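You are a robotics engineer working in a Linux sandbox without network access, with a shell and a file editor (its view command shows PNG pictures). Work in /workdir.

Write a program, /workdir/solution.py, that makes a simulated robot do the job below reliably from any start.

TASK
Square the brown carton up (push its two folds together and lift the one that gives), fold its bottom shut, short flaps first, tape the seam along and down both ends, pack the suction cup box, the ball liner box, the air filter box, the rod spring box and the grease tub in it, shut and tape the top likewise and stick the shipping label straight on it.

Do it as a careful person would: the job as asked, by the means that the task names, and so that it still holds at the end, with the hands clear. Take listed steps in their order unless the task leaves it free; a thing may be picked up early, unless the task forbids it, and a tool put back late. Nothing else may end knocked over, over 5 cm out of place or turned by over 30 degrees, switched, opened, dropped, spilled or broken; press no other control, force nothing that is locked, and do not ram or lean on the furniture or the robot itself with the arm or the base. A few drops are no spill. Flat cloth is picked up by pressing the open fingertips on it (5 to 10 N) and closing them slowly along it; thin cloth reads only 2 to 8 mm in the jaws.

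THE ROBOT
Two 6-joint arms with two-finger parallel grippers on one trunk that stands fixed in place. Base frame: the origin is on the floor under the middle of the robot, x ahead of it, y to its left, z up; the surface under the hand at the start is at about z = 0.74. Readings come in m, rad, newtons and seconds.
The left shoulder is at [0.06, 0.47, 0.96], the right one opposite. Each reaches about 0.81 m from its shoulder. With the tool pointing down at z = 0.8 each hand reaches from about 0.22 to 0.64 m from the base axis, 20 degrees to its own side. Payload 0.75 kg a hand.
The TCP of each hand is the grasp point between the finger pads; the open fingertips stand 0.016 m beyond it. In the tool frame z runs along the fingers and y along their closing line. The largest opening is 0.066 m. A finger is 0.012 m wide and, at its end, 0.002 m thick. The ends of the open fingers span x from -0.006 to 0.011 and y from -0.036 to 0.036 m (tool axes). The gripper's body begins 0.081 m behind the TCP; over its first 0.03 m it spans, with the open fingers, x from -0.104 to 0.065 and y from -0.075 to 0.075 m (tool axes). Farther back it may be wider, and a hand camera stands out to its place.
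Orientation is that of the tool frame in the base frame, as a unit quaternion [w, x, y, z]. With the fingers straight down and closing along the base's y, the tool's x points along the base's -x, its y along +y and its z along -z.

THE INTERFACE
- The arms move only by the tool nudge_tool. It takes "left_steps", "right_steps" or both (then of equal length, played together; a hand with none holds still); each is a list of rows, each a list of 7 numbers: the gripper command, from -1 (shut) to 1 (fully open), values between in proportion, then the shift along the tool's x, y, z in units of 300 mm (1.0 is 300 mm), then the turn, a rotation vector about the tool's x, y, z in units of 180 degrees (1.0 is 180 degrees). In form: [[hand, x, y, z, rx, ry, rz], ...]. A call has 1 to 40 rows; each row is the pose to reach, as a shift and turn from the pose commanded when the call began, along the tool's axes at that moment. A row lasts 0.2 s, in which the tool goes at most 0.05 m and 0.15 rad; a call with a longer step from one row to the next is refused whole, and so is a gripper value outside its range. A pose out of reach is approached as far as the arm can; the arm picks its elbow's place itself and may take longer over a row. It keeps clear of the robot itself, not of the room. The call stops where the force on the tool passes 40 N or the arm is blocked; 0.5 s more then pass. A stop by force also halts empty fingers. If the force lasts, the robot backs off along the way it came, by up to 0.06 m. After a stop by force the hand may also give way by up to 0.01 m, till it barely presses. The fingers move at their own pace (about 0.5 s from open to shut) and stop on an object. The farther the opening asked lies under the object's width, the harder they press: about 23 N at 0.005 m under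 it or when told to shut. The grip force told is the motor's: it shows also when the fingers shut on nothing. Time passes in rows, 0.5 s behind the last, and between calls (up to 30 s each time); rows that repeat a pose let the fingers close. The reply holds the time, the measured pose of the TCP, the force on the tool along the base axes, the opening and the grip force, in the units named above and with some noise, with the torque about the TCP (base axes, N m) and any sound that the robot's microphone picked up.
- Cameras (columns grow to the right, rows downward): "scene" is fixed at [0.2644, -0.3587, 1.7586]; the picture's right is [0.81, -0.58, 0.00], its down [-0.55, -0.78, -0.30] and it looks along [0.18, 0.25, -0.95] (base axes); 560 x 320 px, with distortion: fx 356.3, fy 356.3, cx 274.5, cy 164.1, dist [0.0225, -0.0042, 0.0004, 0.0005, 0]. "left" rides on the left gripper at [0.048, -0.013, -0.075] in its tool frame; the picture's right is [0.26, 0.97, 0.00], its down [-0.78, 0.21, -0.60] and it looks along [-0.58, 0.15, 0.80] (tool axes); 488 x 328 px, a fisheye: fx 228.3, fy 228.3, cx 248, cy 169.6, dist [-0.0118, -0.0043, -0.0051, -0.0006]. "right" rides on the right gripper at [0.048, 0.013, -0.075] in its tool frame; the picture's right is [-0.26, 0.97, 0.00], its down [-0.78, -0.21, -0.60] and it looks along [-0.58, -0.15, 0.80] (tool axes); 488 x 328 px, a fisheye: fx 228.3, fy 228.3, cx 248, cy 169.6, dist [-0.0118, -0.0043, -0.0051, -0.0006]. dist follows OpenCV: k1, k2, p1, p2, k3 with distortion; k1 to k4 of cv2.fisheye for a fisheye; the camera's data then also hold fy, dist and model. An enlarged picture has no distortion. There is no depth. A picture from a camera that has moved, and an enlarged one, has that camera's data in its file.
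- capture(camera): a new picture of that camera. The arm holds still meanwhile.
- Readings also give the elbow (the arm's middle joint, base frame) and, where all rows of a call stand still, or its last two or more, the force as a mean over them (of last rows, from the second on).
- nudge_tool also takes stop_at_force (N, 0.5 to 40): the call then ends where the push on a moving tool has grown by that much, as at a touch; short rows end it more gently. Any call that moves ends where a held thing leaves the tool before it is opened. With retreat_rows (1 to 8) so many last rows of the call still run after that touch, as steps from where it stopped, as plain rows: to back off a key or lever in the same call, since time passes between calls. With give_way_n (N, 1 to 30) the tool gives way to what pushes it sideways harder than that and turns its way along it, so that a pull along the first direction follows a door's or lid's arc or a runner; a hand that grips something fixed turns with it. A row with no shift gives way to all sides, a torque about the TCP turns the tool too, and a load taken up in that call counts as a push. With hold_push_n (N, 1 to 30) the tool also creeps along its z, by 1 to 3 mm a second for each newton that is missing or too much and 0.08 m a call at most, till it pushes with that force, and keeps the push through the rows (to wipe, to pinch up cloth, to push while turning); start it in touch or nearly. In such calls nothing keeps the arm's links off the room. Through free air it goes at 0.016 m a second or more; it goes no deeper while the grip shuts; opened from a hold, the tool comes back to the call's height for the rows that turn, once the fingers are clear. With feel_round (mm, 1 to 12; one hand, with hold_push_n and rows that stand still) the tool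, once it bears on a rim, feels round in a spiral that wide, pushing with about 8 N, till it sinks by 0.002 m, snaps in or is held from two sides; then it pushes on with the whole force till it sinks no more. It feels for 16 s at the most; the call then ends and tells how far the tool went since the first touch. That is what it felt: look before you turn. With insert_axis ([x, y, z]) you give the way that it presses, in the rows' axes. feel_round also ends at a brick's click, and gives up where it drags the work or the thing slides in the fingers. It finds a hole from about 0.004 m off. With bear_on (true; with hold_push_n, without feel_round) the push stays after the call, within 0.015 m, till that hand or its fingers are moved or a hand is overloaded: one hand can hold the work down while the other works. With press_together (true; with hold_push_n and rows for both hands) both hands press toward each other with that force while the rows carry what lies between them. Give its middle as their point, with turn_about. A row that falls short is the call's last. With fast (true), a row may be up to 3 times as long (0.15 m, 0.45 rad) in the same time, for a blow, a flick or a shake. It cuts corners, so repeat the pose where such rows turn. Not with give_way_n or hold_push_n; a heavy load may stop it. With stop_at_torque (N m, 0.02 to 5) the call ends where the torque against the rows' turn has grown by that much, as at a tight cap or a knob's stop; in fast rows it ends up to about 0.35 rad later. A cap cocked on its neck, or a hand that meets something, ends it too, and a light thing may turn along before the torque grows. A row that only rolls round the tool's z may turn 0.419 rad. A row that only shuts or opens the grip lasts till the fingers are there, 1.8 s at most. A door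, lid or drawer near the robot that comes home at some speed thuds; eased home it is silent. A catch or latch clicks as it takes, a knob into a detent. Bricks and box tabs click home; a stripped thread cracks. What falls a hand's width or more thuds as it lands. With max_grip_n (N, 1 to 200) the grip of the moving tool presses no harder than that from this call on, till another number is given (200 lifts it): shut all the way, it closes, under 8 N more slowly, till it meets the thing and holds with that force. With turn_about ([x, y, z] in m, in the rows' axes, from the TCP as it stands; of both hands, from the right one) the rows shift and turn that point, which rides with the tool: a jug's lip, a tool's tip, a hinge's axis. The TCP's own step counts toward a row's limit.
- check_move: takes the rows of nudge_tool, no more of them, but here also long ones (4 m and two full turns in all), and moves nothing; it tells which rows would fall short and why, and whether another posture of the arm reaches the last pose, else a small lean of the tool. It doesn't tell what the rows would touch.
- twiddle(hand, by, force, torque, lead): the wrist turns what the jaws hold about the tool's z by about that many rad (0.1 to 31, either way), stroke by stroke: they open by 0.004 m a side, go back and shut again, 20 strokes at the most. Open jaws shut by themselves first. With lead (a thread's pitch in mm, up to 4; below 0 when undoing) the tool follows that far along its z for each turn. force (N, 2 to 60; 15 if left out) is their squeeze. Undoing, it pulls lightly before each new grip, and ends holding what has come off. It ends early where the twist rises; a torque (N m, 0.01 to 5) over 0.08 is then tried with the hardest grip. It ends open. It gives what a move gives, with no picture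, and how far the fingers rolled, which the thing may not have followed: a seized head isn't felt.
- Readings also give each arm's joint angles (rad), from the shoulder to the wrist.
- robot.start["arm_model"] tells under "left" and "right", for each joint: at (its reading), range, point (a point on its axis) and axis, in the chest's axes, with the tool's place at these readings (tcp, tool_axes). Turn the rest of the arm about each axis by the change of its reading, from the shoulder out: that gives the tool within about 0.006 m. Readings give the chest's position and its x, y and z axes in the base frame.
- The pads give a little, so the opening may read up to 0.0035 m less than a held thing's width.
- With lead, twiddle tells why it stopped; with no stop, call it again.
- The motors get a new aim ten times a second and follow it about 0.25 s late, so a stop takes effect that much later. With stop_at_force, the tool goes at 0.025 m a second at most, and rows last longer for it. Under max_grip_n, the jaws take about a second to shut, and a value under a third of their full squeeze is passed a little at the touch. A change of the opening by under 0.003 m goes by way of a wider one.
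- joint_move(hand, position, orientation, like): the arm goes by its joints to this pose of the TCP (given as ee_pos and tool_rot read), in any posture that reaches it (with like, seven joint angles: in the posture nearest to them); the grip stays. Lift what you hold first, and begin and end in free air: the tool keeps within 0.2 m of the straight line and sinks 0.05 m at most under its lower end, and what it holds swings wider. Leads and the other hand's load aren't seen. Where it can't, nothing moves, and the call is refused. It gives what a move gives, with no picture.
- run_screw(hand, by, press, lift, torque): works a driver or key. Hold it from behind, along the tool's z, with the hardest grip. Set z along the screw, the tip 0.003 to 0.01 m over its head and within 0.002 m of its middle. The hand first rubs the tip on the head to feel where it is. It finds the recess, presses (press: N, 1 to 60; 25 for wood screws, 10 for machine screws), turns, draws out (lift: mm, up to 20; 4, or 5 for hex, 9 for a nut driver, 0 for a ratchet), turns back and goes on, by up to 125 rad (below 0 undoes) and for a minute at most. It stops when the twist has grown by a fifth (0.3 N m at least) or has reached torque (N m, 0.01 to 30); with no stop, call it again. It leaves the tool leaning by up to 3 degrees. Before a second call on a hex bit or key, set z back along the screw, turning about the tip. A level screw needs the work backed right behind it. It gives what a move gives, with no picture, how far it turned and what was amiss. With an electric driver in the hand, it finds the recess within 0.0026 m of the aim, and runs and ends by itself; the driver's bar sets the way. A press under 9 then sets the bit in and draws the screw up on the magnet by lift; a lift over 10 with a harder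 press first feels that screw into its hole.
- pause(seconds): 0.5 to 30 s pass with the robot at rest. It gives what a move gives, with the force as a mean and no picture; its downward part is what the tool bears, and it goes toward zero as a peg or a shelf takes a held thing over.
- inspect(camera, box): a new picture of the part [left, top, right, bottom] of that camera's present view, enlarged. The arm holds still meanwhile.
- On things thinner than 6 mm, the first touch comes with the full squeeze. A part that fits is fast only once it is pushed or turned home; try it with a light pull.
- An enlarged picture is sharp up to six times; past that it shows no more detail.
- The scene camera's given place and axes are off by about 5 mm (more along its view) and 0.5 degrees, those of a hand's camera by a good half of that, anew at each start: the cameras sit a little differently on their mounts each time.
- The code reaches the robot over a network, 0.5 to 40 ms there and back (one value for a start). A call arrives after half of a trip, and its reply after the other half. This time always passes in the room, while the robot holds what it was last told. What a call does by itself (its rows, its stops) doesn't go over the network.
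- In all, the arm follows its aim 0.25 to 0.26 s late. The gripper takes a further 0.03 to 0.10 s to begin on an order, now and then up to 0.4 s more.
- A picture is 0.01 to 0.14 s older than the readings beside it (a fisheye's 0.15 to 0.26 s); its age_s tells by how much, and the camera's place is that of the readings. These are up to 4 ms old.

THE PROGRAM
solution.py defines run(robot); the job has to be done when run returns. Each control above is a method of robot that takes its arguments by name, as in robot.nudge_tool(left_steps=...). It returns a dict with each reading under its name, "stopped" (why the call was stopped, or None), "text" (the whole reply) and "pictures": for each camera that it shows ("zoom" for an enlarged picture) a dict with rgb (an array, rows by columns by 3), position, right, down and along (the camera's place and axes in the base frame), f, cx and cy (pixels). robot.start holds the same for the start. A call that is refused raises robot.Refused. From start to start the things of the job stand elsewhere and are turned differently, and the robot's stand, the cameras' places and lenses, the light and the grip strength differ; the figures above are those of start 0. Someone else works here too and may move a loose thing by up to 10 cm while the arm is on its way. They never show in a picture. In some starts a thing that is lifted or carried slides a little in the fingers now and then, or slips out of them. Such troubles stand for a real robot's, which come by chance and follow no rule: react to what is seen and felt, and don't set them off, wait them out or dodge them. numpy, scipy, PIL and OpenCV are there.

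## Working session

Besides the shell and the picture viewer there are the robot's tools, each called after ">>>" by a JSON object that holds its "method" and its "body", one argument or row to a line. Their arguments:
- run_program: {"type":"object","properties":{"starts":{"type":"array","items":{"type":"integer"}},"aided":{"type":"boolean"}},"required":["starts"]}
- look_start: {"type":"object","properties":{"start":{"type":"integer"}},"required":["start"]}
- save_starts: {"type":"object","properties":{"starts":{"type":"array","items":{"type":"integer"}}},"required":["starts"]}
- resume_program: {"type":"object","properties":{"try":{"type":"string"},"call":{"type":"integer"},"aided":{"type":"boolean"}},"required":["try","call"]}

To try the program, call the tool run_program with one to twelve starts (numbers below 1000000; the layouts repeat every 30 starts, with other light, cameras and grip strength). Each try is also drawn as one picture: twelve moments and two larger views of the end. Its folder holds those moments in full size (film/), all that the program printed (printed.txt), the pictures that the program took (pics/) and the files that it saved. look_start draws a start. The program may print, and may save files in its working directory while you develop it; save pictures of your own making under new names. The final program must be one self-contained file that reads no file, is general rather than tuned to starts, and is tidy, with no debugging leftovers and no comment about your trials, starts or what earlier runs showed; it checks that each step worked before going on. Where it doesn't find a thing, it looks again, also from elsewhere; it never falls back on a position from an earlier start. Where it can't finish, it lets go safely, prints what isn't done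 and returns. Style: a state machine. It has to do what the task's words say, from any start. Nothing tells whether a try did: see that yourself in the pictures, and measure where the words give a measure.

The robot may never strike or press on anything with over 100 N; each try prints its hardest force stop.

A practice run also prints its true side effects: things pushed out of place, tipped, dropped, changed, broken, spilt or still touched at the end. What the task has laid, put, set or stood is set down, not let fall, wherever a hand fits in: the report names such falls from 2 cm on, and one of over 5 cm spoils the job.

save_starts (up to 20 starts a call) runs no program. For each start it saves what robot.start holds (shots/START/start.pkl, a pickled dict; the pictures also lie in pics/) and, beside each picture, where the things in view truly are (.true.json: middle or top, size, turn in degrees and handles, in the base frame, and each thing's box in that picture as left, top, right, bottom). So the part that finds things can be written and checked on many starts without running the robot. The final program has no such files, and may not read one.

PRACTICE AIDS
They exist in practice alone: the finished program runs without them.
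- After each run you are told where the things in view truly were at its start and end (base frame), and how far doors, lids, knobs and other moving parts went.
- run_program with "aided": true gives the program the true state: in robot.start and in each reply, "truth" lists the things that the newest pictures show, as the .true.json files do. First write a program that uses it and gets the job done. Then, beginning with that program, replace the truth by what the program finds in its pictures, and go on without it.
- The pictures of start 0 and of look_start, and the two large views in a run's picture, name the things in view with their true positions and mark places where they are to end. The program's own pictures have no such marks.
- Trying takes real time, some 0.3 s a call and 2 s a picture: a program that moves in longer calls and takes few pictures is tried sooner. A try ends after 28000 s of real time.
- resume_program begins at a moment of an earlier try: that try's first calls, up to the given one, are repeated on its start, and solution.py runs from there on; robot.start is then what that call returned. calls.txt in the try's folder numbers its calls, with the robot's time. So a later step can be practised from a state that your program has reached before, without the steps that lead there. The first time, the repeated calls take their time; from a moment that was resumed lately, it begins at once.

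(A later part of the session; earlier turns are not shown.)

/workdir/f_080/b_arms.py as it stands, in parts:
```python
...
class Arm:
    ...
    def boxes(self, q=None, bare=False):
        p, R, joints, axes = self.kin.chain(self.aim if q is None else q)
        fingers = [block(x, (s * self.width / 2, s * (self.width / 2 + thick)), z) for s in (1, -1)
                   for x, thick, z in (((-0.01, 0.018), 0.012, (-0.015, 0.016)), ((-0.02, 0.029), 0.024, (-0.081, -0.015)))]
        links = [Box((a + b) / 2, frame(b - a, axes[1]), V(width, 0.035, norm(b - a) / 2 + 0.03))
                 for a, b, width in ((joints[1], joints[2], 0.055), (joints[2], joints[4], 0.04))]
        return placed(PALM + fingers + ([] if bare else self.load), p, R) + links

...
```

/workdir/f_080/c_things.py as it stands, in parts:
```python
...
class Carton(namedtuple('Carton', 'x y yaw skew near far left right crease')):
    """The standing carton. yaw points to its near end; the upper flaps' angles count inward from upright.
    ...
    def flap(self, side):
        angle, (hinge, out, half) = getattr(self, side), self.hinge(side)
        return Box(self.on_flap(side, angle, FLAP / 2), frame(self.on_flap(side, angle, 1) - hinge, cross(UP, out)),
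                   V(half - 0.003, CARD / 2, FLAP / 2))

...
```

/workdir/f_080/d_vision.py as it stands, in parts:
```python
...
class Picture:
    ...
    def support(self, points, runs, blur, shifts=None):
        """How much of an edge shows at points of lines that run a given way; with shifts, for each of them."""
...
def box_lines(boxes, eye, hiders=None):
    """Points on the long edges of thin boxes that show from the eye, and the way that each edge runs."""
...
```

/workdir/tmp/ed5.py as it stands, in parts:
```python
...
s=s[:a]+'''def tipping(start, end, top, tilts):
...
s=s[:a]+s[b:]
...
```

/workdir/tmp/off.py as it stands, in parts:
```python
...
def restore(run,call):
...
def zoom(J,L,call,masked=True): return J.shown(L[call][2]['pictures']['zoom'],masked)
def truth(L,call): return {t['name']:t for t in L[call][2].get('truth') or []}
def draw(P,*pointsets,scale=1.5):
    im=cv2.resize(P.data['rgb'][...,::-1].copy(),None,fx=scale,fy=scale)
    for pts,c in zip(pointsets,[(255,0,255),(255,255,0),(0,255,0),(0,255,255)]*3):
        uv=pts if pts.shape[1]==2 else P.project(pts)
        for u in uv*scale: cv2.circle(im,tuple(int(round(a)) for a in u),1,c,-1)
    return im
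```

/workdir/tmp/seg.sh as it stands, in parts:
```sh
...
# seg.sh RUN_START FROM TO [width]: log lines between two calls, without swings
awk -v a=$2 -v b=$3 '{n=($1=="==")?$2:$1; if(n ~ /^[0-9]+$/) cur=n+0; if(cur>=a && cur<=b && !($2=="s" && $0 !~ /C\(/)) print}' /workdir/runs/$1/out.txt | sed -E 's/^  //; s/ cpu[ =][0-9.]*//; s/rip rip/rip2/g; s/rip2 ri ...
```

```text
truly, at the start (base frame, m): brown carton middle [0.462, -0.096, 0.742], turned -83.0 degrees; suction cup box middle [0.518, 0.223, 0.76], turned 119.0 degrees; brown carton inside top [0.417, -0.101, 0.823], turned -83.0 degrees; ball liner box middle [0.344, 0.128, 0.755], turned -90.0 degrees; air filter box middle [0.436, 0.097, 0.76], turned 114.0 degrees; rod spring box middle [0.415, 0.212, 0.754], turned 137.0 degrees; grease tub middle [0.545, 0.112, 0.759], turned -22.0 degrees; shipping label middle [0.67, 0.117, 0.815], turned -70.0 degrees; brown carton left bottom flap middle [0.371, -0.071, 0.748], turned to 0.0 degrees (shut 90.0, open 0.0); brown carton front bottom flap middle [0.371, -0.107, 0.742], turned to 0.0 degrees (shut 90.0, open 0.0); brown carton left wall middle [0.457, -0.061, 0.748], turned to 2.0 degrees (shut 90.0, open 0.0); brown carton back bottom flap middle [0.39, -0.265, 0.751], turned to 0.0 degrees (shut 90.0, open 0.0); folded teal t-shirt middle [0.436, 0.41, 0.791], turned -90.0 degrees; folded teal t-shirt middle [0.437, 0.405, 0.771], turned -89.0 degrees; brown carton back wall middle [0.481, -0.255, 0.751], turned to 178.0 degrees (shut 90.0, open 0.0); brown carton left top flap middle [0.544, -0.051, 0.748], turned to 0.0 degrees (shut 90.0, open 0.0)
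truly, at the end (base frame, m): brown carton middle [0.475, -0.072, 0.792], turned -34.0 degrees; shipping label middle [0.462, -0.111, 0.845], turned -124.0 degrees; folded teal t-shirt middle [0.436, 0.41, 0.791], turned -90.0 degrees; folded teal t-shirt middle [0.437, 0.405, 0.771], turned -89.0 degrees; folded teal t-shirt middle [0.435, 0.412, 0.75], turned -91.0 degrees; brown carton back top flap middle [0.411, -0.177, 0.843], turned to 89.9 degrees (shut 90.0, open 0.0); brown carton back wall middle [0.388, -0.21, 0.792], turned to 92.4 degrees (shut 90.0, open 0.0); red tape gun middle [0.534, -0.455, 0.769], turned 25.0 degrees; brown carton right top flap middle [0.493, -0.185, 0.839], turned to 90.0 degrees (shut 90.0, open 0.0); brown carton right wall middle [0.528, -0.207, 0.792], turned to 87.6 degrees (shut 90.0, open 0.0); brown carton left top flap middle [0.369, -0.097, 0.839], turned to 90.0 degrees (shut 90.0, open 0.0); brown carton front top flap middle [0.452, -0.105, 0.843], turned to 90.3 degrees (shut 90.0, open 0.0)
truly, parts that move: brown carton left bottom flap turns from 90 (shut) to 0 (open) degrees: 0 at the start, 0 to 126.6 on the way, 89.7 at the end; brown carton front bottom flap turns from 90 (shut) to 0 (open) degrees: 0 at the start, -1.4 to 90.3 on the way, 90 at the end; brown carton left wall turns from 90 (shut) to 0 (open) degrees: 2 at the start, 2 to 135 on the way, 87.6 at the end; brown carton back bottom flap turns from 90 (shut) to 0 (open) degrees: 0 at the start, 0 to 90.3 on the way, 90 at the end; brown carton back wall turns from 90 (shut) to 0 (open) degrees: 178 at the start, 45 to 178 on the way, 92.4 at the end; brown carton left top flap turns from 90 (shut) to 0 (open) degrees: 0 at the start, 0 to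 125.3 on the way, 90 at the end; brown carton front top flap turns from 90 (shut) to 0 (open) degrees: 0 at the start, -114.8 to 90.3 on the way, 90.3 at the end; brown carton back top flap turns from 90 (shut) to 0 (open) degrees: 0 at the start, -133.1 to 90.3 on the way, 89.9 at the end

start 76: the program ran to its end; ended at 1160 s after 698 calls; force stops 0; side effects: none; picture: runs/080_start76/film.png
truly, at the start (base frame, m): suction cup box middle [0.341, 0.056, 0.76], turned -8.0 degrees; ball liner box middle [0.523, 0.191, 0.755], turned -67.0 degrees; air filter box middle [0.422, 0.101, 0.76], turned 81.0 degrees; rod spring box middle [0.405, 0.203, 0.754], turned -95.0 degrees; grease tub middle [0.308, -0.03, 0.759], turned 161.0 degrees; shipping label middle [0.641, 0.153, 0.815], turned -92.0 degrees; brown carton back bottom flap middle [0.322, -0.222, 0.751], turned to 0.0 degrees (shut 90.0, open 0.0); brown carton back wall middle [0.398, -0.273, 0.751], turned to 178.0 degrees (shut 90.0, open 0.0); brown carton front bottom flap middle [0.412, -0.089, 0.742], turned to 0.0 degrees (shut 90.0, open 0.0); brown carton left bottom flap middle [0.435, -0.063, 0.748], turned to 0.0 degrees (shut 90.0, open 0.0); brown carton left wall middle [0.507, -0.111, 0.748], turned to 2.0 degrees (shut 90.0, open 0.0); brown carton back top flap middle [0.474, -0.324, 0.751], turned to 0.0 degrees (shut 90.0, open 0.0); brown carton front top flap middle [0.563, -0.192, 0.742], turned to 0.0 degrees (shut 90.0, open 0.0); brown carton left top flap middle [0.58, -0.16, 0.748], turned to 0.0 degrees (shut 90.0, open 0.0); red tape gun middle [0.491, -0.462, 0.769], turned 0.0 degrees; folded teal t-shirt middle [0.436, 0.41, 0.791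], turned -90.0 degrees
truly, at the end (base frame, m): brown carton middle [0.474, -0.072, 0.792], turned -34.0 degrees; shipping label middle [0.465, -0.112, 0.845], turned -123.0 degrees; folded teal t-shirt middle [0.436, 0.41, 0.791], turned -90.0 degrees; folded teal t-shirt middle [0.437, 0.405, 0.771], turned -89.0 degrees; folded teal t-shirt middle [0.435, 0.412, 0.75], turned -91.0 degrees; red tape gun middle [0.502, -0.462, 0.769], turned 9.0 degrees; brown carton back top flap middle [0.411, -0.178, 0.843], turned to 89.6 degrees (shut 90.0, open 0.0); brown carton back wall middle [0.389, -0.211, 0.792], turned to 92.4 degrees (shut 90.0, open 0.0); brown carton right top flap middle [0.494, -0.185, 0.839], turned to 90.0 degrees (shut 90.0, open 0.0); brown carton right wall middle [0.529, -0.206, 0.792], turned to 87.6 degrees (shut 90.0, open 0.0); brown carton left top flap middle [0.369, -0.098, 0.839], turned to 90.0 degrees (shut 90.0, open 0.0)
truly, parts that move: brown carton back bottom flap turns from 90 (shut) to 0 (open) degrees: 0 at the start, 0 to 90.3 on the way, 90 at the end; brown carton back wall turns from 90 (shut) to 0 (open) degrees: 178 at the start, 45 to 178 on the way, 92.4 at the end; brown carton front bottom flap turns from 90 (shut) to 0 (open) degrees: 0 at the start, -1.3 to 90.3 on the way, 90 at the end; brown carton left bottom flap turns from 90 (shut) to 0 (open) degrees: 0 at the start, 0 to 126.6 on the way, 89.7 at the end; brown carton left wall turns from 90 (shut) to 0 (open) degrees: 2 at the start, 2 to 135 on the way, 87.6 at the end; brown carton back top flap turns from 90 (shut) to 0 (open) degrees: 0 at the start, -131.5 to 90.3 on the way, 89.6 at the end; brown carton front top flap turns from 90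 (shut) to 0 (open) degrees: 0 at the start, -116.9 to 90.3 on the way, 90.3 at the end; brown carton left top flap turns from 90 (shut) to 0 (open) degrees: 0 at the start, 0 to 125.7 on the way, 90 at the end

start 81: the program ran to its end; ended at 51 s after 57 calls; force stops 0; side effects: none; picture: runs/080_start81/film.png
truly, at the start (base frame, m): brown carton middle [0.473, -0.122, 0.742], turned -85.0 degrees; suction cup box middle [0.518, 0.084, 0.76], turned -144.0 degrees; brown carton inside top [0.429, -0.126, 0.823], turned -85.0 degrees; ball liner box middle [0.29, 0.198, 0.755], turned 122.0 degrees; air filter box middle [0.54, 0.24, 0.76], turned 88.0 degrees; rod spring box middle [0.353, 0.1, 0.754], turned 92.0 degrees; grease tub middle [0.441, 0.169, 0.759], turned 0.0 degrees; shipping label middle [0.631, 0.12, 0.815], turned -113.0 degrees; folded teal t-shirt middle [0.386, 0.41, 0.791], turned -90.0 degrees; folded teal t-shirt middle [0.387, 0.405, 0.771], turned -89.0 degrees; brown carton left bottom flap middle [0.383, -0.095, 0.748], turned to 0.0 degrees (shut 90.0, open 0.0); folded teal t-shirt middle [0.385, 0.412, 0.75], turned -91.0 degrees; brown carton front bottom flap middle [0.383, -0.13, 0.742], turned to 0.0 degrees (shut 90.0, open 0.0); brown carton left wall middle [0.47, -0.087, 0.748], turned to 2.0 degrees (shut 90.0, open 0.0); label feeder middle [0.655, 0.11, 0.777], turned -113.0 degrees; brown carton back bottom flap middle [0.397, -0.29, 0.751], turned to 0.0 degrees (shut 90.0, open 0.0)
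truly, at the end (base frame, m): brown carton middle [0.473, -0.122, 0.742], turned -85.0 degrees; suction cup box middle [0.518, 0.084, 0.76], turned -144.0 degrees; brown carton inside top [0.429, -0.126, 0.823], turned -85.0 degrees; ball liner box middle [0.29, 0.198, 0.755], turned 122.0 degrees; air filter box middle [0.54, 0.24, 0.76], turned 88.0 degrees; rod spring box middle [0.353, 0.1, 0.754], turned 92.0 degrees; grease tub middle [0.441, 0.169, 0.759], turned 0.0 degrees; shipping label middle [0.631, 0.12, 0.815], turned -113.0 degrees; folded teal t-shirt middle [0.386, 0.41, 0.791], turned -90.0 degrees; folded teal t-shirt middle [0.387, 0.405, 0.771], turned -89.0 degrees; folded teal t-shirt middle [0.385, 0.412, 0.75], turned -91.0 degrees; red tape gun middle [0.444, -0.48, 0.769], turned -8.0 degrees; brown carton back bottom flap middle [0.397, -0.29, 0.751], turned to 0.0 degrees (shut 90.0, open 0.0); brown carton back wall middle [0.488, -0.281, 0.751], turned to 178.0 degrees (shut 90.0, open 0.0); grey cloth tray middle [0.645, 0.42, 0.752], turned -90.0 degrees
truly, parts that move: brown carton left bottom flap turns from 90 (shut) to 0 (open) degrees: 0 at the start, 0 to 0 on the way, 0 at the end; brown carton front bottom flap turns from 90 (shut) to 0 (open) degrees: 0 at the start, 0 to 0 on the way, 0 at the end; brown carton left wall turns from 90 (shut) to 0 (open) degrees: 2 at the start, 2 to 2 on the way, 2 at the end; brown carton back bottom flap turns from 90 (shut) to 0 (open) degrees: 0 at the start, 0 to 0 on the way, 0 at the end; brown carton back wall turns from 90 (shut) to 0 (open) degrees: 178 at the start, 178 to 178 on the way, 178 at the end; brown carton left top flap turns from 90 (shut) to 0 (open) degrees: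 0 at the start, 0 to 0 on the way, 0 at the end; brown carton front top flap turns from 90 (shut) to 0 (open) degrees: 0 at the start, 0 to 0 on the way, 0 at the end; brown carton back top flap turns from 90 (shut) to 0 (open) degrees: 0 at the start, 0 to 0 on the way, 0 at the end

start 83: the program ran to its end; ended at 1211 s after 732 calls; force stops 0; side effects: none; picture: runs/080_start83/film.png
truly, at the start (base frame, m): brown carton middle [0.407, -0.186, 0.742], turned -62.0 degrees; suction cup box middle [0.508, 0.06, 0.76], turned -179.0 degrees; brown carton inside top [0.367, -0.207, 0.823], turned -62.0 degrees; ball liner box middle [0.386, 0.187, 0.755], turned 102.0 degrees; air filter box middle [0.488, 0.158, 0.76], turned -67.0 degrees; rod spring box middle [0.415, 0.045, 0.754], turned 23.0 degrees; grease tub middle [0.295, 0.087, 0.759], turned -67.0 degrees; shipping label middle [0.622, 0.056, 0.815], turned -66.0 degrees; brown carton left bottom flap middle [0.313, -0.196, 0.748], turned to 0.0 degrees (shut 90.0, open 0.0); brown carton front bottom flap middle [0.326, -0.229, 0.742], turned to 0.0 degrees (shut 90.0, open 0.0); brown carton left wall middle [0.39, -0.155, 0.748], turned to 2.0 degrees (shut 90.0, open 0.0); folded teal t-shirt middle [0.386, 0.36, 0.791], turned -90.0 degrees; folded teal t-shirt middle [0.387, 0.355, 0.771], turned -89.0 degrees; brown carton back bottom flap middle [0.401, -0.37, 0.751], turned to 0.0 degrees (shut 90.0, open 0.0); brown carton back wall middle [0.482, -0.327, 0.751], turned to 178.0 degrees (shut 90.0, open 0.0); folded teal t-shirt middle [0.385, 0.362, 0.75], turned -91.0 degrees
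truly, at the end (base frame, m): brown carton middle [0.492, -0.071, 0.792], turned -33.0 degrees; shipping label middle [0.482, -0.109, 0.845], turned -122.0 degrees; folded teal t-shirt middle [0.386, 0.36, 0.791], turned -90.0 degrees; folded teal t-shirt middle [0.387, 0.355, 0.771], turned -89.0 degrees; brown carton back top flap middle [0.429, -0.176, 0.843], turned to 89.9 degrees (shut 90.0, open 0.0); brown carton back wall middle [0.406, -0.21, 0.792], turned to 91.9 degrees (shut 90.0, open 0.0); red tape gun middle [0.54, -0.555, 0.769], turned 19.0 degrees; brown carton right top flap middle [0.512, -0.184, 0.839], turned to 89.9 degrees (shut 90.0, open 0.0); grey cloth tray middle [0.645, 0.37, 0.752], turned -90.0 degrees; brown carton left top flap middle [0.386, -0.098, 0.839], turned to 89.9 degrees (shut 90.0, open 0.0); brown carton right wall middle [0.547, -0.205, 0.792], turned to 88.1 degrees (shut 90.0, open 0.0); brown carton front top flap middle [0.47, -0.105, 0.843], turned to 90.2 degrees (shut 90.0, open 0.0)
truly, parts that move: brown carton left bottom flap turns from 90 (shut) to 0 (open) degrees: 0 at the start, 0 to 126.4 on the way, 89.7 at the end; brown carton front bottom flap turns from 90 (shut) to 0 (open) degrees: 0 at the start, -1.2 to 90.3 on the way, 90 at the end; brown carton left wall turns from 90 (shut) to 0 (open) degrees: 2 at the start, 2 to 135 on the way, 88.1 at the end; brown carton back bottom flap turns from 90 (shut) to 0 (open) degrees: 0 at the start, 0 to 90.3 on the way, 90 at the end; brown carton back wall turns from 90 (shut) to 0 (open) degrees: 178 at the start, 45 to 178 on the way, 91.9 at the end; brown carton left top flap turns from 90 (shut) to 0 (open) degrees: 0 at the start, 0 to 125.8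 on the way, 89.9 at the end; brown carton front top flap turns from 90 (shut) to 0 (open) degrees: 0 at the start, -115 to 90.3 on the way, 90.2 at the end; brown carton back top flap turns from 90 (shut) to 0 (open) degrees: 0 at the start, -133.4 to 90.3 on the way, 89.9 at the end

start 86: the program crashed; ended at 1290 s after 769 calls; force stops 0; side effects: kit carton front top is still touched; kit carton back top is still touched; picture: runs/080_start86/film.png
truly, at the start (base frame, m): suction cup box middle [0.352, 0.022, 0.76], turned -161.0 degrees; brown carton inside top [0.423, -0.151, 0.823], turned -93.0 degrees; ball liner box middle [0.389, 0.171, 0.755], turned 101.0 degrees; air filter box middle [0.515, 0.061, 0.76], turned -104.0 degrees; rod spring box middle [0.554, 0.131, 0.754], turned -87.0 degrees; grease tub middle [0.638, -0.081, 0.759], turned -45.0 degrees; shipping label middle [0.643, 0.126, 0.815], turned -83.0 degrees; brown carton left bottom flap middle [0.382, -0.113, 0.748], turned to 0.0 degrees (shut 90.0, open 0.0); brown carton front bottom flap middle [0.376, -0.148, 0.742], turned to 0.0 degrees (shut 90.0, open 0.0); brown carton left wall middle [0.469, -0.118, 0.748], turned to 2.0 degrees (shut 90.0, open 0.0); folded teal t-shirt middle [0.436, 0.36, 0.791], turned -90.0 degrees; folded teal t-shirt middle [0.437, 0.355, 0.771], turned -89.0 degrees; brown carton back bottom flap middle [0.368, -0.308, 0.751], turned to 0.0 degrees (shut 90.0, open 0.0); folded teal t-shirt middle [0.435, 0.362, 0.75], turned -91.0 degrees; brown carton left top flap middle [0.556, -0.122, 0.748], turned to 0.0 degrees (shut 90.0, open 0.0); label feeder middle [0.668, 0.129, 0.777], turned -83.0 degrees
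truly, at the end (base frame, m): brown carton middle [0.42, -0.039, 0.792], turned -39.0 degrees; suction cup box middle [0.423, -0.153, 0.767], turned -130.0 degrees; air filter box middle [0.349, -0.135, 0.764], turned -129.0 degrees; rod spring box middle [0.289, -0.079, 0.761], turned -129.0 degrees; shipping label middle [0.643, 0.126, 0.815], turned -83.0 degrees; brown carton right top flap middle [0.43, -0.153, 0.839], turned to 90.0 degrees (shut 90.0, open 0.0); brown carton front top flap middle [0.394, -0.07, 0.843], turned to 90.3 degrees (shut 90.0, open 0.0); brown carton back top flap middle [0.33, -0.161, 0.882], turned to 16.3 degrees (shut 90.0, open 0.0); brown carton left top flap middle [0.313, -0.055, 0.839], turned to 90.0 degrees (shut 90.0, open 0.0); brown carton right wall middle [0.462, -0.178, 0.792], turned to 87.6 degrees (shut 90.0, open 0.0); brown carton back wall middle [0.322, -0.17, 0.793], turned to 92.4 degrees (shut 90.0, open 0.0); brown carton right bottom flap middle [0.429, -0.154, 0.745], turned to 89.7 degrees (shut 90.0, open 0.0); brown carton back bottom flap middle [0.348, -0.139, 0.742], turned to 90.0 degrees (shut 90.0, open 0.0); brown carton left wall middle [0.28, -0.031, 0.792], turned to 87.6 degrees (shut 90.0, open 0.0); brown carton left bottom flap middle [0.313, -0.056, 0.745], turned to 89.7 degrees (shut 90.0, open 0.0); label feeder middle [0.668, 0.129, 0.777], turned -83.0 degrees
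truly, parts that move: brown carton left bottom flap turns from 90 (shut) to 0 (open) degrees: 0 at the start, 0 to 126.4 on the way, 89.7 at the end; brown carton front bottom flap turns from 90 (shut) to 0 (open) degrees: 0 at the start, -1.3 to 90.3 on the way, 90 at the end; brown carton left wall turns from 90 (shut) to 0 (open) degrees: 2 at the start, 2 to 135 on the way, 87.6 at the end; brown carton back bottom flap turns from 90 (shut) to 0 (open) degrees: 0 at the start, -1.5 to 90.3 on the way, 90 at the end; brown carton left top flap turns from 90 (shut) to 0 (open) degrees: 0 at the start, -0.1 to 125.5 on the way, 90 at the end; brown carton back wall turns from 90 (shut) to 0 (open) degrees: 178 at the start, 45 to 178 on the way, 92.4 at the end; brown carton front top flap turns from 90 (shut) to 0 (open) degrees: 0 at the start, -115.9 to 90.3 on the way, 90.3 at the end; brown carton back top flap turns from 90 (shut) to 0 (open) degrees: 0 at the start, -131.3 to 90.3 on the way, 16.3 at the end

start 89: the program ran to its end; ended at 824 s after 472 calls; force stops 0; side effects: none; picture: runs/080_start89/film.png
truly, at the start (base frame, m): brown carton middle [0.483, -0.093, 0.742], turned -91.0 degrees; suction cup box middle [0.33, 0.086, 0.76], turned -44.0 degrees; brown carton inside top [0.439, -0.092, 0.823], turned -91.0 degrees; ball liner box middle [0.325, 0.202, 0.755], turned -66.0 degrees; air filter box middle [0.504, 0.139, 0.76], turned -52.0 degrees; rod spring box middle [0.556, 0.232, 0.754], turned -171.0 degrees; grease tub middle [0.403, 0.184, 0.759], turned 91.0 degrees; shipping label middle [0.673, 0.115, 0.815], turned -65.0 degrees; folded teal t-shirt middle [0.436, 0.41, 0.791], turned -90.0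 degrees; brown carton front bottom flap middle [0.392, -0.091, 0.742], turned to 0.0 degrees (shut 90.0, open 0.0); brown carton left bottom flap middle [0.397, -0.056, 0.748], turned to 0.0 degrees (shut 90.0, open 0.0); folded teal t-shirt middle [0.437, 0.405, 0.771], turned -89.0 degrees; brown carton back bottom flap middle [0.388, -0.25, 0.751], turned to 0.0 degrees (shut 90.0, open 0.0); folded teal t-shirt middle [0.435, 0.412, 0.75], turned -91.0 degrees; brown carton left wall middle [0.484, -0.058, 0.748], turned to 2.0 degrees (shut 90.0, open 0.0); brown carton back wall middle [0.479, -0.253, 0.751], turned to 178.0 degrees (shut 90.0, open 0.0)
truly, at the end (base frame, m): brown carton middle [0.48, -0.104, 0.792], turned -53.0 degrees; suction cup box middle [0.483, 0.234, 0.76], turned -91.0 degrees; brown carton inside top [0.414, -0.153, 0.748], turned -53.0 degrees; ball liner box middle [0.325, 0.202, 0.755], turned -66.0 degrees; air filter box middle [0.504, 0.139, 0.76], turned -52.0 degrees; rod spring box middle [0.556, 0.232, 0.754], turned -171.0 degrees; grease tub middle [0.403, 0.184, 0.759], turned 91.0 degrees; shipping label middle [0.673, 0.115, 0.815], turned -65.0 degrees; folded teal t-shirt middle [0.436, 0.41, 0.791], turned -90.0 degrees; folded teal t-shirt middle [0.437, 0.405, 0.771], turned -89.0 degrees; folded teal t-shirt middle [0.435, 0.412, 0.75], turned -91.0 degrees; brown carton back top flap middle [0.321, -0.23, 0.854], turned to -74.8 degrees (shut 90.0, open 0.0); brown carton right top flap middle [0.486, -0.249, 0.88], turned to -0.0 degrees (shut 90.0, open 0.0); red tape gun middle [0.512, -0.448, 0.769], turned 10.0 degrees; brown carton back wall middle [0.352, -0.207, 0.792], turned to 92.1 degrees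 (shut 90.0, open 0.0); brown carton right wall middle [0.486, -0.249, 0.792], turned to 87.9 degrees (shut 90.0, open 0.0)
truly, parts that move: brown carton front bottom flap turns from 90 (shut) to 0 (open) degrees: 0 at the start, -1.4 to 90.3 on the way, 90 at the end; brown carton left bottom flap turns from 90 (shut) to 0 (open) degrees: 0 at the start, 0 to 126.3 on the way, 89.7 at the end; brown carton back bottom flap turns from 90 (shut) to 0 (open) degrees: 0 at the start, 0 to 90.3 on the way, 90 at the end; brown carton left wall turns from 90 (shut) to 0 (open) degrees: 2 at the start, 2 to 135 on the way, 87.9 at the end; brown carton back wall turns from 90 (shut) to 0 (open) degrees: 178 at the start, 45 to 178 on the way, 92.1 at the end; brown carton left top flap turns from 90 (shut) to 0 (open) degrees: 0 at the start, 0 to 0 on the way, -0 at the end; brown carton front top flap turns from 90 (shut) to 0 (open) degrees: 0 at the start, -118.3 to 3.7 on the way, -67.3 at the end; brown carton back top flap turns from 90 (shut) to 0 (open) degrees: 0 at the start, -131.3 to 4.7 on the way, -74.8 at the end
```

```bash
cd /workdir; for d in runs/080_start*; do echo "## $d"; grep -v "^  \|^==" $d/out.txt | grep -v ^TRUE | uniq -c | cut -c1-200; grep "ROLL" $d/out.txt | tr '\n' ' ' | cut -c1-300; grep "^==" $d/out.txt | tail -1; done; cut -c1-170 runs/080_start81/out.txt | tail -24; tail -42 runs/080_start89/out.txt | cut -c1-170
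```

```text
## runs/080_start32
      1 check_tape: tape is missing along the seam of the bottom
      1 pack: the grease tub has been moved
      1 WATCHDOG
  ROLL rsrrrrrrrrrrrrrrs   ROLL rrrrrrrrrrrrrrrrs   ROLL rrrrrrrrrrrrrrrrsrs 
== 772 lay_label t=1299 cpu=75
## runs/080_start37
      1 make_room: the left hand cannot reach [0.55  0.065 0.778]
      1 letting go: the left hand cannot reach [0.538 0.068 0.917]
      1 make_room: the air filter box has been moved
      1 check_tape: tape is missing along the seam of the bottom
      2 tape: the seam is out of reach
      1 fold_short: a short flap did not stay folded
      1 WATCHDOG
  ROLL rrrrsrsrrs   ROLL    ROLL    ROLL rrrrrrrrrrrrrrs 
== 787 hold_flaps t=1331 cpu=84
## runs/080_start55
      1 The carton is packed, taped and labelled.
  ROLL rrrrrrrrrrrrrrrrrs   ROLL rrrrrrrrrrrrrrrsrs 
== 734 end t=1192 cpu=69
## runs/080_start60
      1 The carton is packed, taped and labelled.
  ROLL rrrrrrrrrrrrrrrrrrs   ROLL rrrrrrrrrrrrrrrrs 
== 723 end t=1162 cpu=70
## runs/080_start61
      1 The carton is packed, taped and labelled.
  ROLL rrrrrrrrrrrrrrrrrs   ROLL rrrrrrrrrrrrrrrrrsrs 
== 735 end t=1212 cpu=74
## runs/080_start64
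      1 make_room: the rod spring box has been moved
      1 pack: the rod spring box has been moved
      1 pack: stopped in row 3 (left hand): the held thing left the tool; the commanded pose is now the measured one
      1 letting go: the rod spring box is not in the left hand
      1 The carton is packed, taped and labelled.
  ROLL rrrrrrrrrrrrrrrrs   ROLL rrrrrrrrrrrrrrrrs 
== 774 end t=1266 cpu=80
## runs/080_start71
      1 The carton is packed, taped and labelled.
  ROLL rrrrrrrrrrrrrrrrrrs   ROLL rrrrrrrrrrrrrrrrsrs 
== 706 end t=1176 cpu=65
## runs/080_start76
      1 make_room: a finger came down on the suction cup box
      1 The carton is packed, taped and labelled.
  ROLL rrrrrrrrrrrrrrrrrrs   ROLL rrrrrrrrrrrrrrrrrs 
== 696 end t=1160 cpu=74
## runs/080_start81
      4 survey: the tape gun is not to be seen
      1 Not done: the job stopped at "survey", at the carton's bottom with 0 goods packed.
== 56 end t=51 cpu=5
## runs/080_start83
      1 pack: stopped in row 4 (left hand): the held thing left the tool; the commanded pose is now the measured one
      1 letting go: the rod spring box is not in the left hand
      1 The carton is packed, taped and labelled.
  ROLL rrrrrrrrrrrrrrrrrrs   ROLL rrrrrrrrrrrrrrsrs 
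== 731 end t=1211 cpu=70
## runs/080_start86
      1 take_gun: stopped in row 9 (right hand): the held thing left the tool; the commanded pose is now the measured one
      1 check_tape: tape is missing along the seam and down the near end and down the far end of the top
      1 hold_flaps: the flaps do not lie shut
      1 tape: the seam is out of reach
      1 WATCHDOG
  ROLL rrrrrrrrrrrrrrrrrs   ROLL rrrs   ROLL  
== 767 hold_flaps t=1288 cpu=88
## runs/080_start89
      1 check_tape: tape is missing down the far end of the bottom
      1 spread: a long flap did not stay out
      1 letting go: the left hand cannot reach [ 0.469 -0.006  1.077]
      1 spread: a long flap did not stay out
      1 letting go: the left hand cannot reach [ 0.469 -0.008  1.077]
      1 spread: a long flap did not stay out
      1 letting go: the left hand cannot reach [ 0.469 -0.007  1.077]
      1 spread: a long flap did not stay out
      1 letting go: the left hand cannot reach [ 0.469 -0.005  1.077]
      1 Not done: the job stopped at "spread", at the carton's top with 0 goods packed.
  ROLL rrrrrrrrrrrrrrrrrrs   ROLL rrrrrrrrrrrrrrrrrs 
== 471 end t=824 cpu=61
  30 s R (60 -159 1033) lag(0 1 -1) F(1 -5 -2) w66 
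  32 SEE goods teal(521 97)E(3 13) green(292 212)E(2 14) blue(544 255)E(4 15) red(355 113)E(2 13) yellow(444 182)E(3 13)
  33 SEE label (635 133 815) yaw -23 ERR (4 13 0) 0 tilt 0 q 0.00 cpu 0.1
  35 s L (373 32 1010) lag(-1 0 0) F(-4 5 -2) w66 >> TEAL(386 410 791)-90/0
  36 m L (374 31 1011) lag(-1 -1 1) F(-3 4 -1) w66 
  38 s R (415 -215 1009) lag(0 0 -1) F(-4 -2 -2) w66 
  39 m R (415 -214 1009) lag(1 0 -1) F(-4 -3 -2) w66 
survey: the tape gun is not to be seen
  41 s L (331 359 1036) lag(1 -1 2) F(3 -2 2) w66 >> TEAL(385 412 750)-91/0
  42 s R (331 -460 1065) lag(1 0 2) F(4 1 2) w66 
== 42 survey t=38 cpu=4
  44 s R (60 -159 1032) lag(0 0 -1) F(1 -4 -2) w66 
  46 SEE goods teal(521 97)E(3 13) green(292 212)E(2 14) blue(544 255)E(4 15) red(355 113)E(2 13) yellow(444 183)E(3 14)
  47 SEE label (635 133 815) yaw -23 ERR (4 13 0) 0 tilt 0 q 0.00 cpu 0.1
  49 s L (373 33 1010) lag(-1 0 0) F(-4 4 -1) w66 >> TEAL(386 410 791)-90/0
  50 m L (374 31 1011) lag(-0 -1 1) F(-3 6 -1) w66 
  52 s R (415 -215 1009) lag(-0 0 -1) F(-4 -2 -1) w66 
  53 m R (415 -214 1009) lag(0 0 -1) F(-4 -2 -0) w66 
survey: the tape gun is not to be seen
  55 s L (331 358 1035) lag(1 -2 1) F(3 -2 1) w66 >> TEAL(385 412 750)-91/0
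  56 s R (331 -459 1065) lag(1 1 1) F(5 -0 1) w66 
Not done: the job stopped at "survey", at the carton's bottom with 0 goods packed.
== 56 end t=51 cpu=5
TRUE (array([ 0.429, -0.126,  0.823]), 95.0, 'bb0 bw178')
  444 s R (329 -460 1064) lag(-1 0 -0) F(0 2 -4) w0 
  445 SEE carton (411 -156) yaw 126 skew 2 flaps [  0.   0. -60.   0.] ERR (-2 0) -0.2 true ft-63 lt-0 lw88 rt-0 fb90 lb90 bt-71 bw92 q 0.46 cpu 1.2
spread: a long flap did not stay out
  446 m L (465 -42 972) lag(1 -1 1) F(4 -3 2) w12 
  446 m L (465 -42 972) lag(1 -1 1) F(4 -3 2) w12 
letting go: the left hand cannot reach [ 0.469 -0.008  1.077]
  447 s L (331 359 1035) lag(0 -0 1) F(3 -1 3) w12 
== 447 spread t=782 cpu=57
  448 SEE carton (411 -156) yaw 126 skew 2 flaps [  0.   0. -60.   0.] ERR (-2 -0) 0.1 true bt-71 rt-0 bw92 rw88 q 0.45 cpu 0.5
  449 s L (519 -1 932) lag(1 -0 4) F(-10 7 -1) w12 
  450 s R (235 -214 928) lag(1 1 -0) F(1 1 2) w0 
  451 m L (463 -41 903) lag(-0 -0 -3) F(10 -9 -1) w0 | R (288 -176 905) lag(-1 -1 -1) F(-3 -4 -1) w0 
  452 m L (484 -30 841) lag(1 -3 9) F(1 0 4) w0 | R (270 -187 834) lag(1 2 2) F(1 1 5) w0 >> bt-102 ft-97
  453 m L (481 -33 823) lag(6 0 12) F(1 2 6) w0 | R (277 -182 811) lag(-1 1 0) F(-4 -5 6) w0 >> bt-130 ft-118
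  454 m L (466 -38 887) lag(1 1 -4) F(9 -8 -2) w0 | R (285 -177 893) lag(-1 -0 1) F(-2 -1 -2) w0 >> C(414 -154 748)126 bt-73 ft-66
  455 m L (465 -38 967) lag(-0 1 -4) F(-4 3 -2) w0 | R (286 -176 970) lag(0 0 -2) F(-1 -0 -3) w0 
  456 s R (330 -460 1063) lag(-0 -0 -1) F(-0 1 -4) w0 
  457 SEE carton (413 -154) yaw 127 skew 2 flaps [  0.   0. -62.   0.] ERR (-1 -0) 0.6 true ft-66 lt-0 lw88 rt-0 fb90 lb90 bt-73 bw92 q 0.48 cpu 1.3
spread: a long flap did not stay out
  458 m L (465 -39 974) lag(-0 1 2) F(-7 6 -3) w12 
  458 m L (465 -39 974) lag(-0 1 2) F(-7 6 -3) w12 
letting go: the left hand cannot reach [ 0.469 -0.007  1.077]
  459 s L (331 360 1035) lag(0 -0 1) F(3 -1 0) w12 
== 459 spread t=803 cpu=59
  460 SEE carton (412 -155) yaw 126 skew 2 flaps [  0.   0. -62.   0.] ERR (-2 -1) 0.5 true bt-73 rt-0 bw92 rw88 q 0.46 cpu 0.6
  461 s L (520 3 928) lag(0 0 3) F(-10 6 -0) w12 
  462 s R (234 -216 924) lag(1 0 -1) F(1 -0 2) w0 
  463 m L (462 -38 904) lag(-3 -0 -1) F(10 -9 -1) w0 | R (287 -177 904) lag(-1 -1 -2) F(-3 -4 -0) w0 
  464 m L (485 -25 841) lag(2 -0 9) F(1 -0 4) w0 | R (270 -188 832) lag(0 1 0) F(-0 -0 5) w0 >> bt-103 ft-96
  465 m L (483 -29 821) lag(8 2 10) F(-0 0 6) w0 | R (279 -183 810) lag(-0 -0 -0) F(-3 -4 6) w0 >> bt-131 ft-118
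  466 m L (465 -39 889) lag(-0 -1 -2) F(9 -7 -1) w0 | R (286 -175 891) lag(-2 1 -0) F(-2 -2 -3) w0 >> bt-75 ft-67
  467 m L (465 -39 981) lag(-0 -1 9) F(-7 8 -2) w0 | R (287 -177 971) lag(-1 -1 -0) F(0 -1 -3) w0 
  468 s R (330 -460 1063) lag(-0 -0 -1) F(0 1 -4) w0 
  469 SEE carton (413 -154) yaw 127 skew 2 flaps [  0.   0. -66.   0.] ERR (-1 -1) -0.2 true ft-67 lt-0 lw88 rt-0 fb90 lb90 bt-75 bw92 q 0.47 cpu 1.4
spread: a long flap did not stay out
  470 m L (465 -39 981) lag(-0 -1 9) F(-3 3 -0) w12 
  470 m L (465 -39 981) lag(-0 -1 9) F(-3 3 -0) w12 
letting go: the left hand cannot reach [ 0.469 -0.005  1.077]
  471 s L (331 359 1035) lag(1 -1 1) F(4 -3 2) w12 
Not done: the job stopped at "spread", at the carton's top with 0 goods packed.
== 471 end t=824 cpu=61
TRUE (array([ 0.414, -0.153,  0.748]), 127.0, 'bt-75 rt-0 bw92 rw88')
```

```bash
cd /workdir; grep -n "^def fit_gun" -A30 f/d_vision.py; cat > tmp/p1.py <<'EOF'
import sys; sys.path.insert(0,'/workdir/tmp')
from off import *
J,L=restore('080_start81',48)
print([(k,L[k][0]) for k in range(42,56)])
P=zoom(J,L,48); print(truth(L,48).get('red tape gun'),P.eye)
a=draw(P,scale=1.2)
J,L=restore('080_start89',469); P=zoom(J,L,469)
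c=Carton(0.413,-0.154,127,2,0,0,-66,-75,Carton.ON_BOTTOM)
for an in range(-80,1,4):
    o=c._replace(right=an); pts,runs=box_lines([o.flap('right')],P.eye,o.boxes()); s=P.support(pts,runs,0.9); print(an,len(pts),round((s-0.05).sum(),1),round(s.sum()/(len(s)+15),2),end=' | ')
b=draw(P,box_lines([c.flap('right')],P.eye,c.boxes())[0],box_lines([c._replace(right=0).flap('right')],P.eye,c.boxes())[0],scale=1.2); print(P.eye)
cv2.imwrite('a.png',np.hstack([a,cv2.resize(b,(b.shape[1],a.shape[0]))]))
EOF
cd tmp; python3 p1.py
```

```text
274:def fit_gun(picture):
275-    """The pose of the tape gun as it lies on the table, or None."""
276-    def pose(x):
277-        return V(x[0], x[1], GUN_Z) - rotz(x[2]) @ ROLL, rotz(x[2])
278-
279-    def score(x):
280-        return gun_match(picture, *pose(x), GUN_LOOKS)
281-
282-    found = []
283-    for middle, area in picture.blobs(picture.tint('red'), GUN_Z + 0.026):
284-        if 0.0025 < area < 0.006:
285-            yaw = max(range(-90, 90, 3), key=lambda angle: score((*middle, angle)))
286-            found.append(climb(score, (*middle, yaw), V(0.001, 0.001, 0.5)))
287-    best = max(found, key=score, default=None)
288-    return pose(best) if found and score(best) > 1.3 else None
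289-
290-
291-def gun_shift(picture, p, R):
292-    """How far the lying gun is off a pose, by its red parts."""
293-    def score(shift):
294-        place = p + V(*shift, 0)
295-        covered = [picture.cover(tint, place + shape @ R.T) for tint, shape in GUN_LOOKS[::2]]
296-        return gun_match(picture, place, R, GUN_LOOKS[::2]) + sum(covered)
297-
298-    starts = [V(0, 0)] + sorted(grid(0.048, 0.008), key=score)[-4:]
299-    return V(*max((climb(score, start, V(0.001, 0.001)) for start in starts), key=score), 0)
300-
301-
302-def box_lines(boxes, eye, hiders=None):
303-    """Points on the long edges of thin boxes that show from the eye, and the way that each edge runs."""
304-    points, runs = [], []
[(42, 'joint_move'), (43, 'joint_move'), (44, 'joint_move'), (45, 'inspect'), (46, 'inspect'), (47, 'inspect'), (48, 'inspect'), (49, 'joint_move'), (50, 'nudge_tool'), (51, 'capture'), (52, 'joint_move'), (53, 'nudge_tool'), (54, 'capture'), (55, 'joint_move')]
None [ 0.249 -0.32   1.769]
-80 120 44.6 0.37 | -76 120 41.7 0.35 | -72 120 32.2 0.28 | -68 120 23.6 0.22 | -64 120 18.0 0.18 | -60 120 13.7 0.15 | -56 120 13.2 0.14 | -52 120 12.4 0.14 | -48 120 12.0 0.13 | -44 120 11.3 0.13 | -40 120 10.5 0.12 | -36 120 10.8 0.12 | -32 120 10.6 0.12 | -28 120 10.6 0.12 | -24 120 10.9 0.12 | -20 120 10.7 0.12 | -16 120 9.3 0.11 | -12 120 7.2 0.1 | -8 120 5.8 0.09 | -4 120 10.6 0.12 | 0 122 53.4 0.43 | [ 0.264 -0.058  1.811]
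```

View /workdir/tmp/a.png

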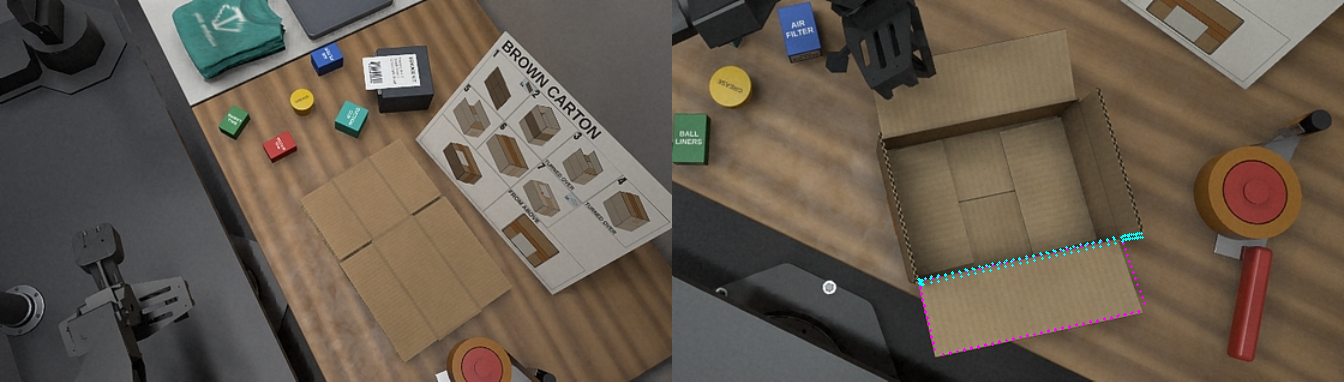

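```bash
cd /workdir; awk '/ gather /{f=1} f' runs/080_start86/out.txt | awk '/ take_gun /{f=1} f' | grep -v " s [LR] " | sed 's/F([^)]*)//g; s/{.name.*//' | cut -c1-150 | head -112
```

```text
== 625 take_gun t=1015 cpu=77
  626 SEE tape gun (563 -487 772) yaw 4.0 q 0.00 cpu 0.1
  629 m R (490 -519 800) lag(-0 -0 1)  w55 
  630 HAND tape gun (0 -2)
  631 m R (487 -518 796) lag(-3 1 -3)  w55 
  632 m R (488 -520 753) lag(-2 -0 -0)  w55 
  633 m R (487 -520 752) lag(-3 0 -2)  w55 
  634 m R (488 -520 752) lag(-3 -0 -2)  w22 
  STOP stopped in row 9 (right hand): the held thing left the tool; the commanded pose is now the measured one
  636 m R (534 -517 848) lag(-0 -0 -0)  w0 >> GUN(538 -510 769)10/0 bt87 ft88
take_gun: stopped in row 9 (right hand): the held thing left the tool; the commanded pose is now the measured one
  638 m R (535 -517 851) lag(0 -0 3)  w12 
  639 m R (528 -519 953) lag(-1 -2 5)  w12 
== 641 take_gun t=1037 cpu=77
  643 SEE tape gun (564 -492 772) yaw 9.9 q 0.00 cpu 0.2
  646 m R (496 -531 800) lag(1 0 1)  w55 
  647 HAND tape gun (0 -3)
  648 m R (496 -531 798) lag(1 -0 -0)  w55 
  649 m R (494 -533 754) lag(-1 -0 -0)  w55 
  650 m R (494 -533 753) lag(-1 -0 -0)  w55 >> bt82
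  651 m R (493 -534 753) lag(-2 -1 -1)  w22 >> ft83
  653 m R (609 -513 905) lag(-5 -2 -7)  w22 >> GUN(646 -479 900)25/27
  654 m R (610 -512 1010) lag(-3 -1 -13)  w22 >> GUN(645 -479 1000)22/32
== 655 seat_gun t=1056 cpu=78
  657 m R (339 -329 1099) lag(-1 -2 -3)  w22 >> GUN(361 -374 1096)-46/98
  658 m R (346 -311 1061) lag(-2 -0 -4)  w22 >> GUN(368 -354 1062)-49/90
  659 m R (346 -311 1059) lag(-2 -0 -5)  w22 
  SEAT Seat(droop=51.25, along=-0.19925, across=-0.00925) 
== 660 tape t=1068 cpu=79
  661 SEE carton (437 -143) yaw 146 skew 2 flaps [90. 90. 90. 90.] ERR (-3 -1) 0.3 true lt90 ft81 bt80 lw88 lb90 bw92 rt90 q 0.45 cpu 0.5
  WAY (0, 55)
  662 m R (544 -219 1158) lag(3 -1 -11)  w22 >> GUN(566 -247 1125)-21/94 bt80
  663 m R (564 -210 1081) lag(0 -2 -5)  w22 >> GUN(582 -239 1048)-43/88
  664 m R (565 -208 1082) lag(1 -0 -4)  w22 
  665 m R (599 -230 988) lag(-1 2 -3)  w22 >> GUN(609 -253 949)-120/88
  666 m R (570 -205 985) lag(-6 10 -6)  w23 rip >> GUN(585 -231 947)-44/89
  667 m R (553 -192 1029) lag(-7 12 -5)  w23 rip rip >> GUN(571 -220 994)-34/90 ft80
  668 m R (533 -192 1033) lag(5 -9 -8)  w22 >> GUN(552 -222 998)-38/89
  669 m R (489 -171 1027) lag(23 -29 -13)  w25 >> C(429 -148 748)141 CUP(485 -198 767)-129/0 FILT(411 -181 764)-129/0 GREA(452 -133 763)0/0 GUN(515 -2
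  670 m L (409 21 927) lag(4 -5 21)  w66 >> C(379 -97 748)145 CUP(436 -143 767)-125/0 FILT(362 -131 763)-125/0 GREA(399 -81 762)0/0 GUN(488 -178 995)-
  673 m L (466 -101 876) lag(1 0 8)  w0 >> ft49
  674 m L (474 -103 849) lag(9 -2 25)  w0 >> ft90
  676 m R (264 -9 1004) lag(1 -2 -8)  w22 snap >> GUN(292 -51 986)-41/85 bt26 lt93
  677 m R (177 50 935) lag(-1 0 2)  w22 >> GUN(208 6 941)-38/87
  678 m R (215 26 934) lag(-0 1 1)  w22 >> GUN(246 -18 940)-39/87
  679 m R (223 23 935) lag(8 -2 1)  w22 >> GUN(253 -22 941)-40/87 lt91
  680 m R (227 21 935) lag(12 -4 2)  w22 >> GUN(257 -24 941)-40/88
  681 m R (226 24 910) lag(11 -2 15)  w23 >> GUN(254 -20 923)-40/88
  682 m R (200 35 1034) lag(-5 2 -9)  w22 >> GUN(230 -11 1025)-40/86 bt22
  683 m R (406 -101 1143) lag(-1 2 -8)  w22 >> GUN(426 -141 1111)-46/85
  684 m L (466 -98 919) lag(2 4 -3)  w0 >> ft44
  ROLL rrrs
  685 m R (361 -163 1284) lag(-0 4 -6)  w22 >> GUN(388 -195 1247)-11/102
  687 m R (595 -511 960) lag(-1 1 -5)  w22 >> GUN(642 -484 945)13/39
  688 m R (495 -519 756) lag(4 1 2)  w22 >> GUN(550 -497 771)5/1
  689 m R (495 -518 755) lag(4 2 1)  w50 
  690 m R (494 -519 875) lag(3 1 1)  w50 
== 690 check_tape t=1156 cpu=80
  693 SEE carton (357 -132) yaw 145 skew 3 flaps [90. 90. 90. 90.] ERR (-22 -35) 0.4 true rw88 rt88 bt22 bw92 q 0.26 cpu 2.1
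  TAPE [ 1  0  2 23 16  0  1]
  696 m L (231 -19 907) lag(-1 -1 1)  w66 
  TAPE [2 1]
  702 m R (463 -252 906) lag(-1 0 -0)  w66 
  TAPE [2 1]
check_tape: tape is missing along the seam and down the near end and down the far end of the top
  704 m L (231 -19 907) lag(-1 -1 1)  w66 
  705 m L (226 -5 1001) lag(1 0 -2)  w66 
  707 m R (464 -252 906) lag(-0 1 0)  w66 
  708 m R (465 -268 1001) lag(-1 -1 -2)  w66 >> TEAL(437 355 771)-89/0
== 710 fold_left t=1182 cpu=83
  711 SEE carton (375 -99) yaw 145 skew 2 flaps [90. 90. 53. 53.] ERR (-4 -2) -0.0 true bt22 bw92 rt88 rw88 q 0.35 cpu 0.5
  713 m R (400 -115 911) lag(-0 1 3)  w66 
  714 m R (402 -113 842) lag(2 2 12)  w64 >> bt15 ft90
== 714 hold_flaps t=1189 cpu=84
  715 SEE carton (376 -99) yaw 145 skew 1 flaps [90. 90. 90. 90.] ERR (-3 -2) -0.1 true rt90 ft90 bt15 lt90 rw88 bw92 bb90 fb90 q 0.32 cpu 0.5
  717 m L (319 -60 868) lag(0 -2 2)  w66 
  718 m L (316 -76 864) lag(-3 -17 37)  w65 >> bt7
hold_flaps: the flaps do not lie shut
  719 m L (316 -77 864) lag(-3 -17 37)  w65 
  720 m L (300 -45 917) lag(0 -0 -2)  w66 >> bt15
  722 m R (403 -113 842) lag(3 3 12)  w65 
  723 m R (399 -116 928) lag(-1 0 -2)  w66 >> C(372 -103 748)142 CUP(427 -153 767)-128/0 FILT(353 -136 763)-128/0 GREA(393 -88 762)0/0 LINE(343 -45 76
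== 724 fold_left t=1206 cpu=84
  725 SEE carton (369 -105) yaw 142 skew 2 flaps [90. 90. 53. 53.] ERR (-3 -2) 0.3 true bt21 rt88 bw92 rw88 q 0.36 cpu 0.4
  727 m R (393 -121 909) lag(1 1 1)  w66 
  728 m R (394 -121 842) lag(2 2 12)  w64 >> bt15 ft90
== 728 hold_flaps t=1213 cpu=85
  729 SEE carton (370 -105) yaw 143 skew 1 flaps [90. 90. 90. 90.] ERR (-3 -2) 0.5 true rt90 ft90 bt15 lt90 rw88 bw92 bb90 fb90 q 0.34 cpu 0.5
  731 m L (313 -60 866) lag(-1 2 0)  w66 
  732 m L (315 -74 859) lag(1 -11 33)  w65 >> C(375 -105 748)144 CUP(432 -152 767)-126/0 FILT(357 -138 763)-126/0
  WAY (0, 55)
  733 m R (334 -201 948) lag(1 1 -0)  w66 >> C(374 -123 748)136 CUP(424 -179 767)-135/0 FILT(352 -154 763)-134/0 GREA(399 -113 762)0/0 LINE(355 -61 76
== 733 take_gun t=1221 cpu=86
  734 SEE tape gun (577 -482 772) yaw 5.1 q 0.00 cpu 0.1
  736 m R (506 -515 800) lag(0 -0 1)  w55 
  737 HAND tape gun (0 -2)
  738 m R (503 -515 797) lag(-2 0 -2)  w55 
  739 m R (505 -515 752) lag(-1 1 -2)  w55 
  740 m R (503 -516 752) lag(-2 0 -2)  w55 
  741 m R (503 -516 752) lag(-2 -0 -2)  w22 
  743 m R (622 -510 907) lag(-4 -6 -5)  w22 >> GUN(659 -480 892)20/42
  744 m R (623 -506 1012) lag(-1 -2 -13)  w22 >> GUN(662 -476 1003)18/32
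== 745 seat_gun t=1238 cpu=86
  747 m R (349 -312 1063) lag(1 -1 -2)  w22 >> GUN(370 -357 1064)-49/91
  748 m R (348 -311 1063) lag(0 -1 -1)  w22 
  SEAT Seat(droop=49.625, along=-0.2015, across=-0.009) 
== 749 tape t=1248 cpu=87
  750 SEE carton (370 -125) yaw 136 skew 3 flaps [90. 90. 90. 90.] ERR (-4 -2) 0.4 true lt90 lw88 ft90 bt12 lb90 bw92 fb90 q 0.39 cpu 0.5
  WAY None
tape: the seam is out of reach
  751 m L (316 -73 847) lag(1 -11 21)  w65 
  752 m L (295 -48 915) lag(-1 0 -4)  w66 >> C(369 -102 748)141 CUP(423 -153 767)-130/0 FILT(350 -134 763)-129/0 GREA(393 -90 762)0/0 LINE(344 -42 762
```

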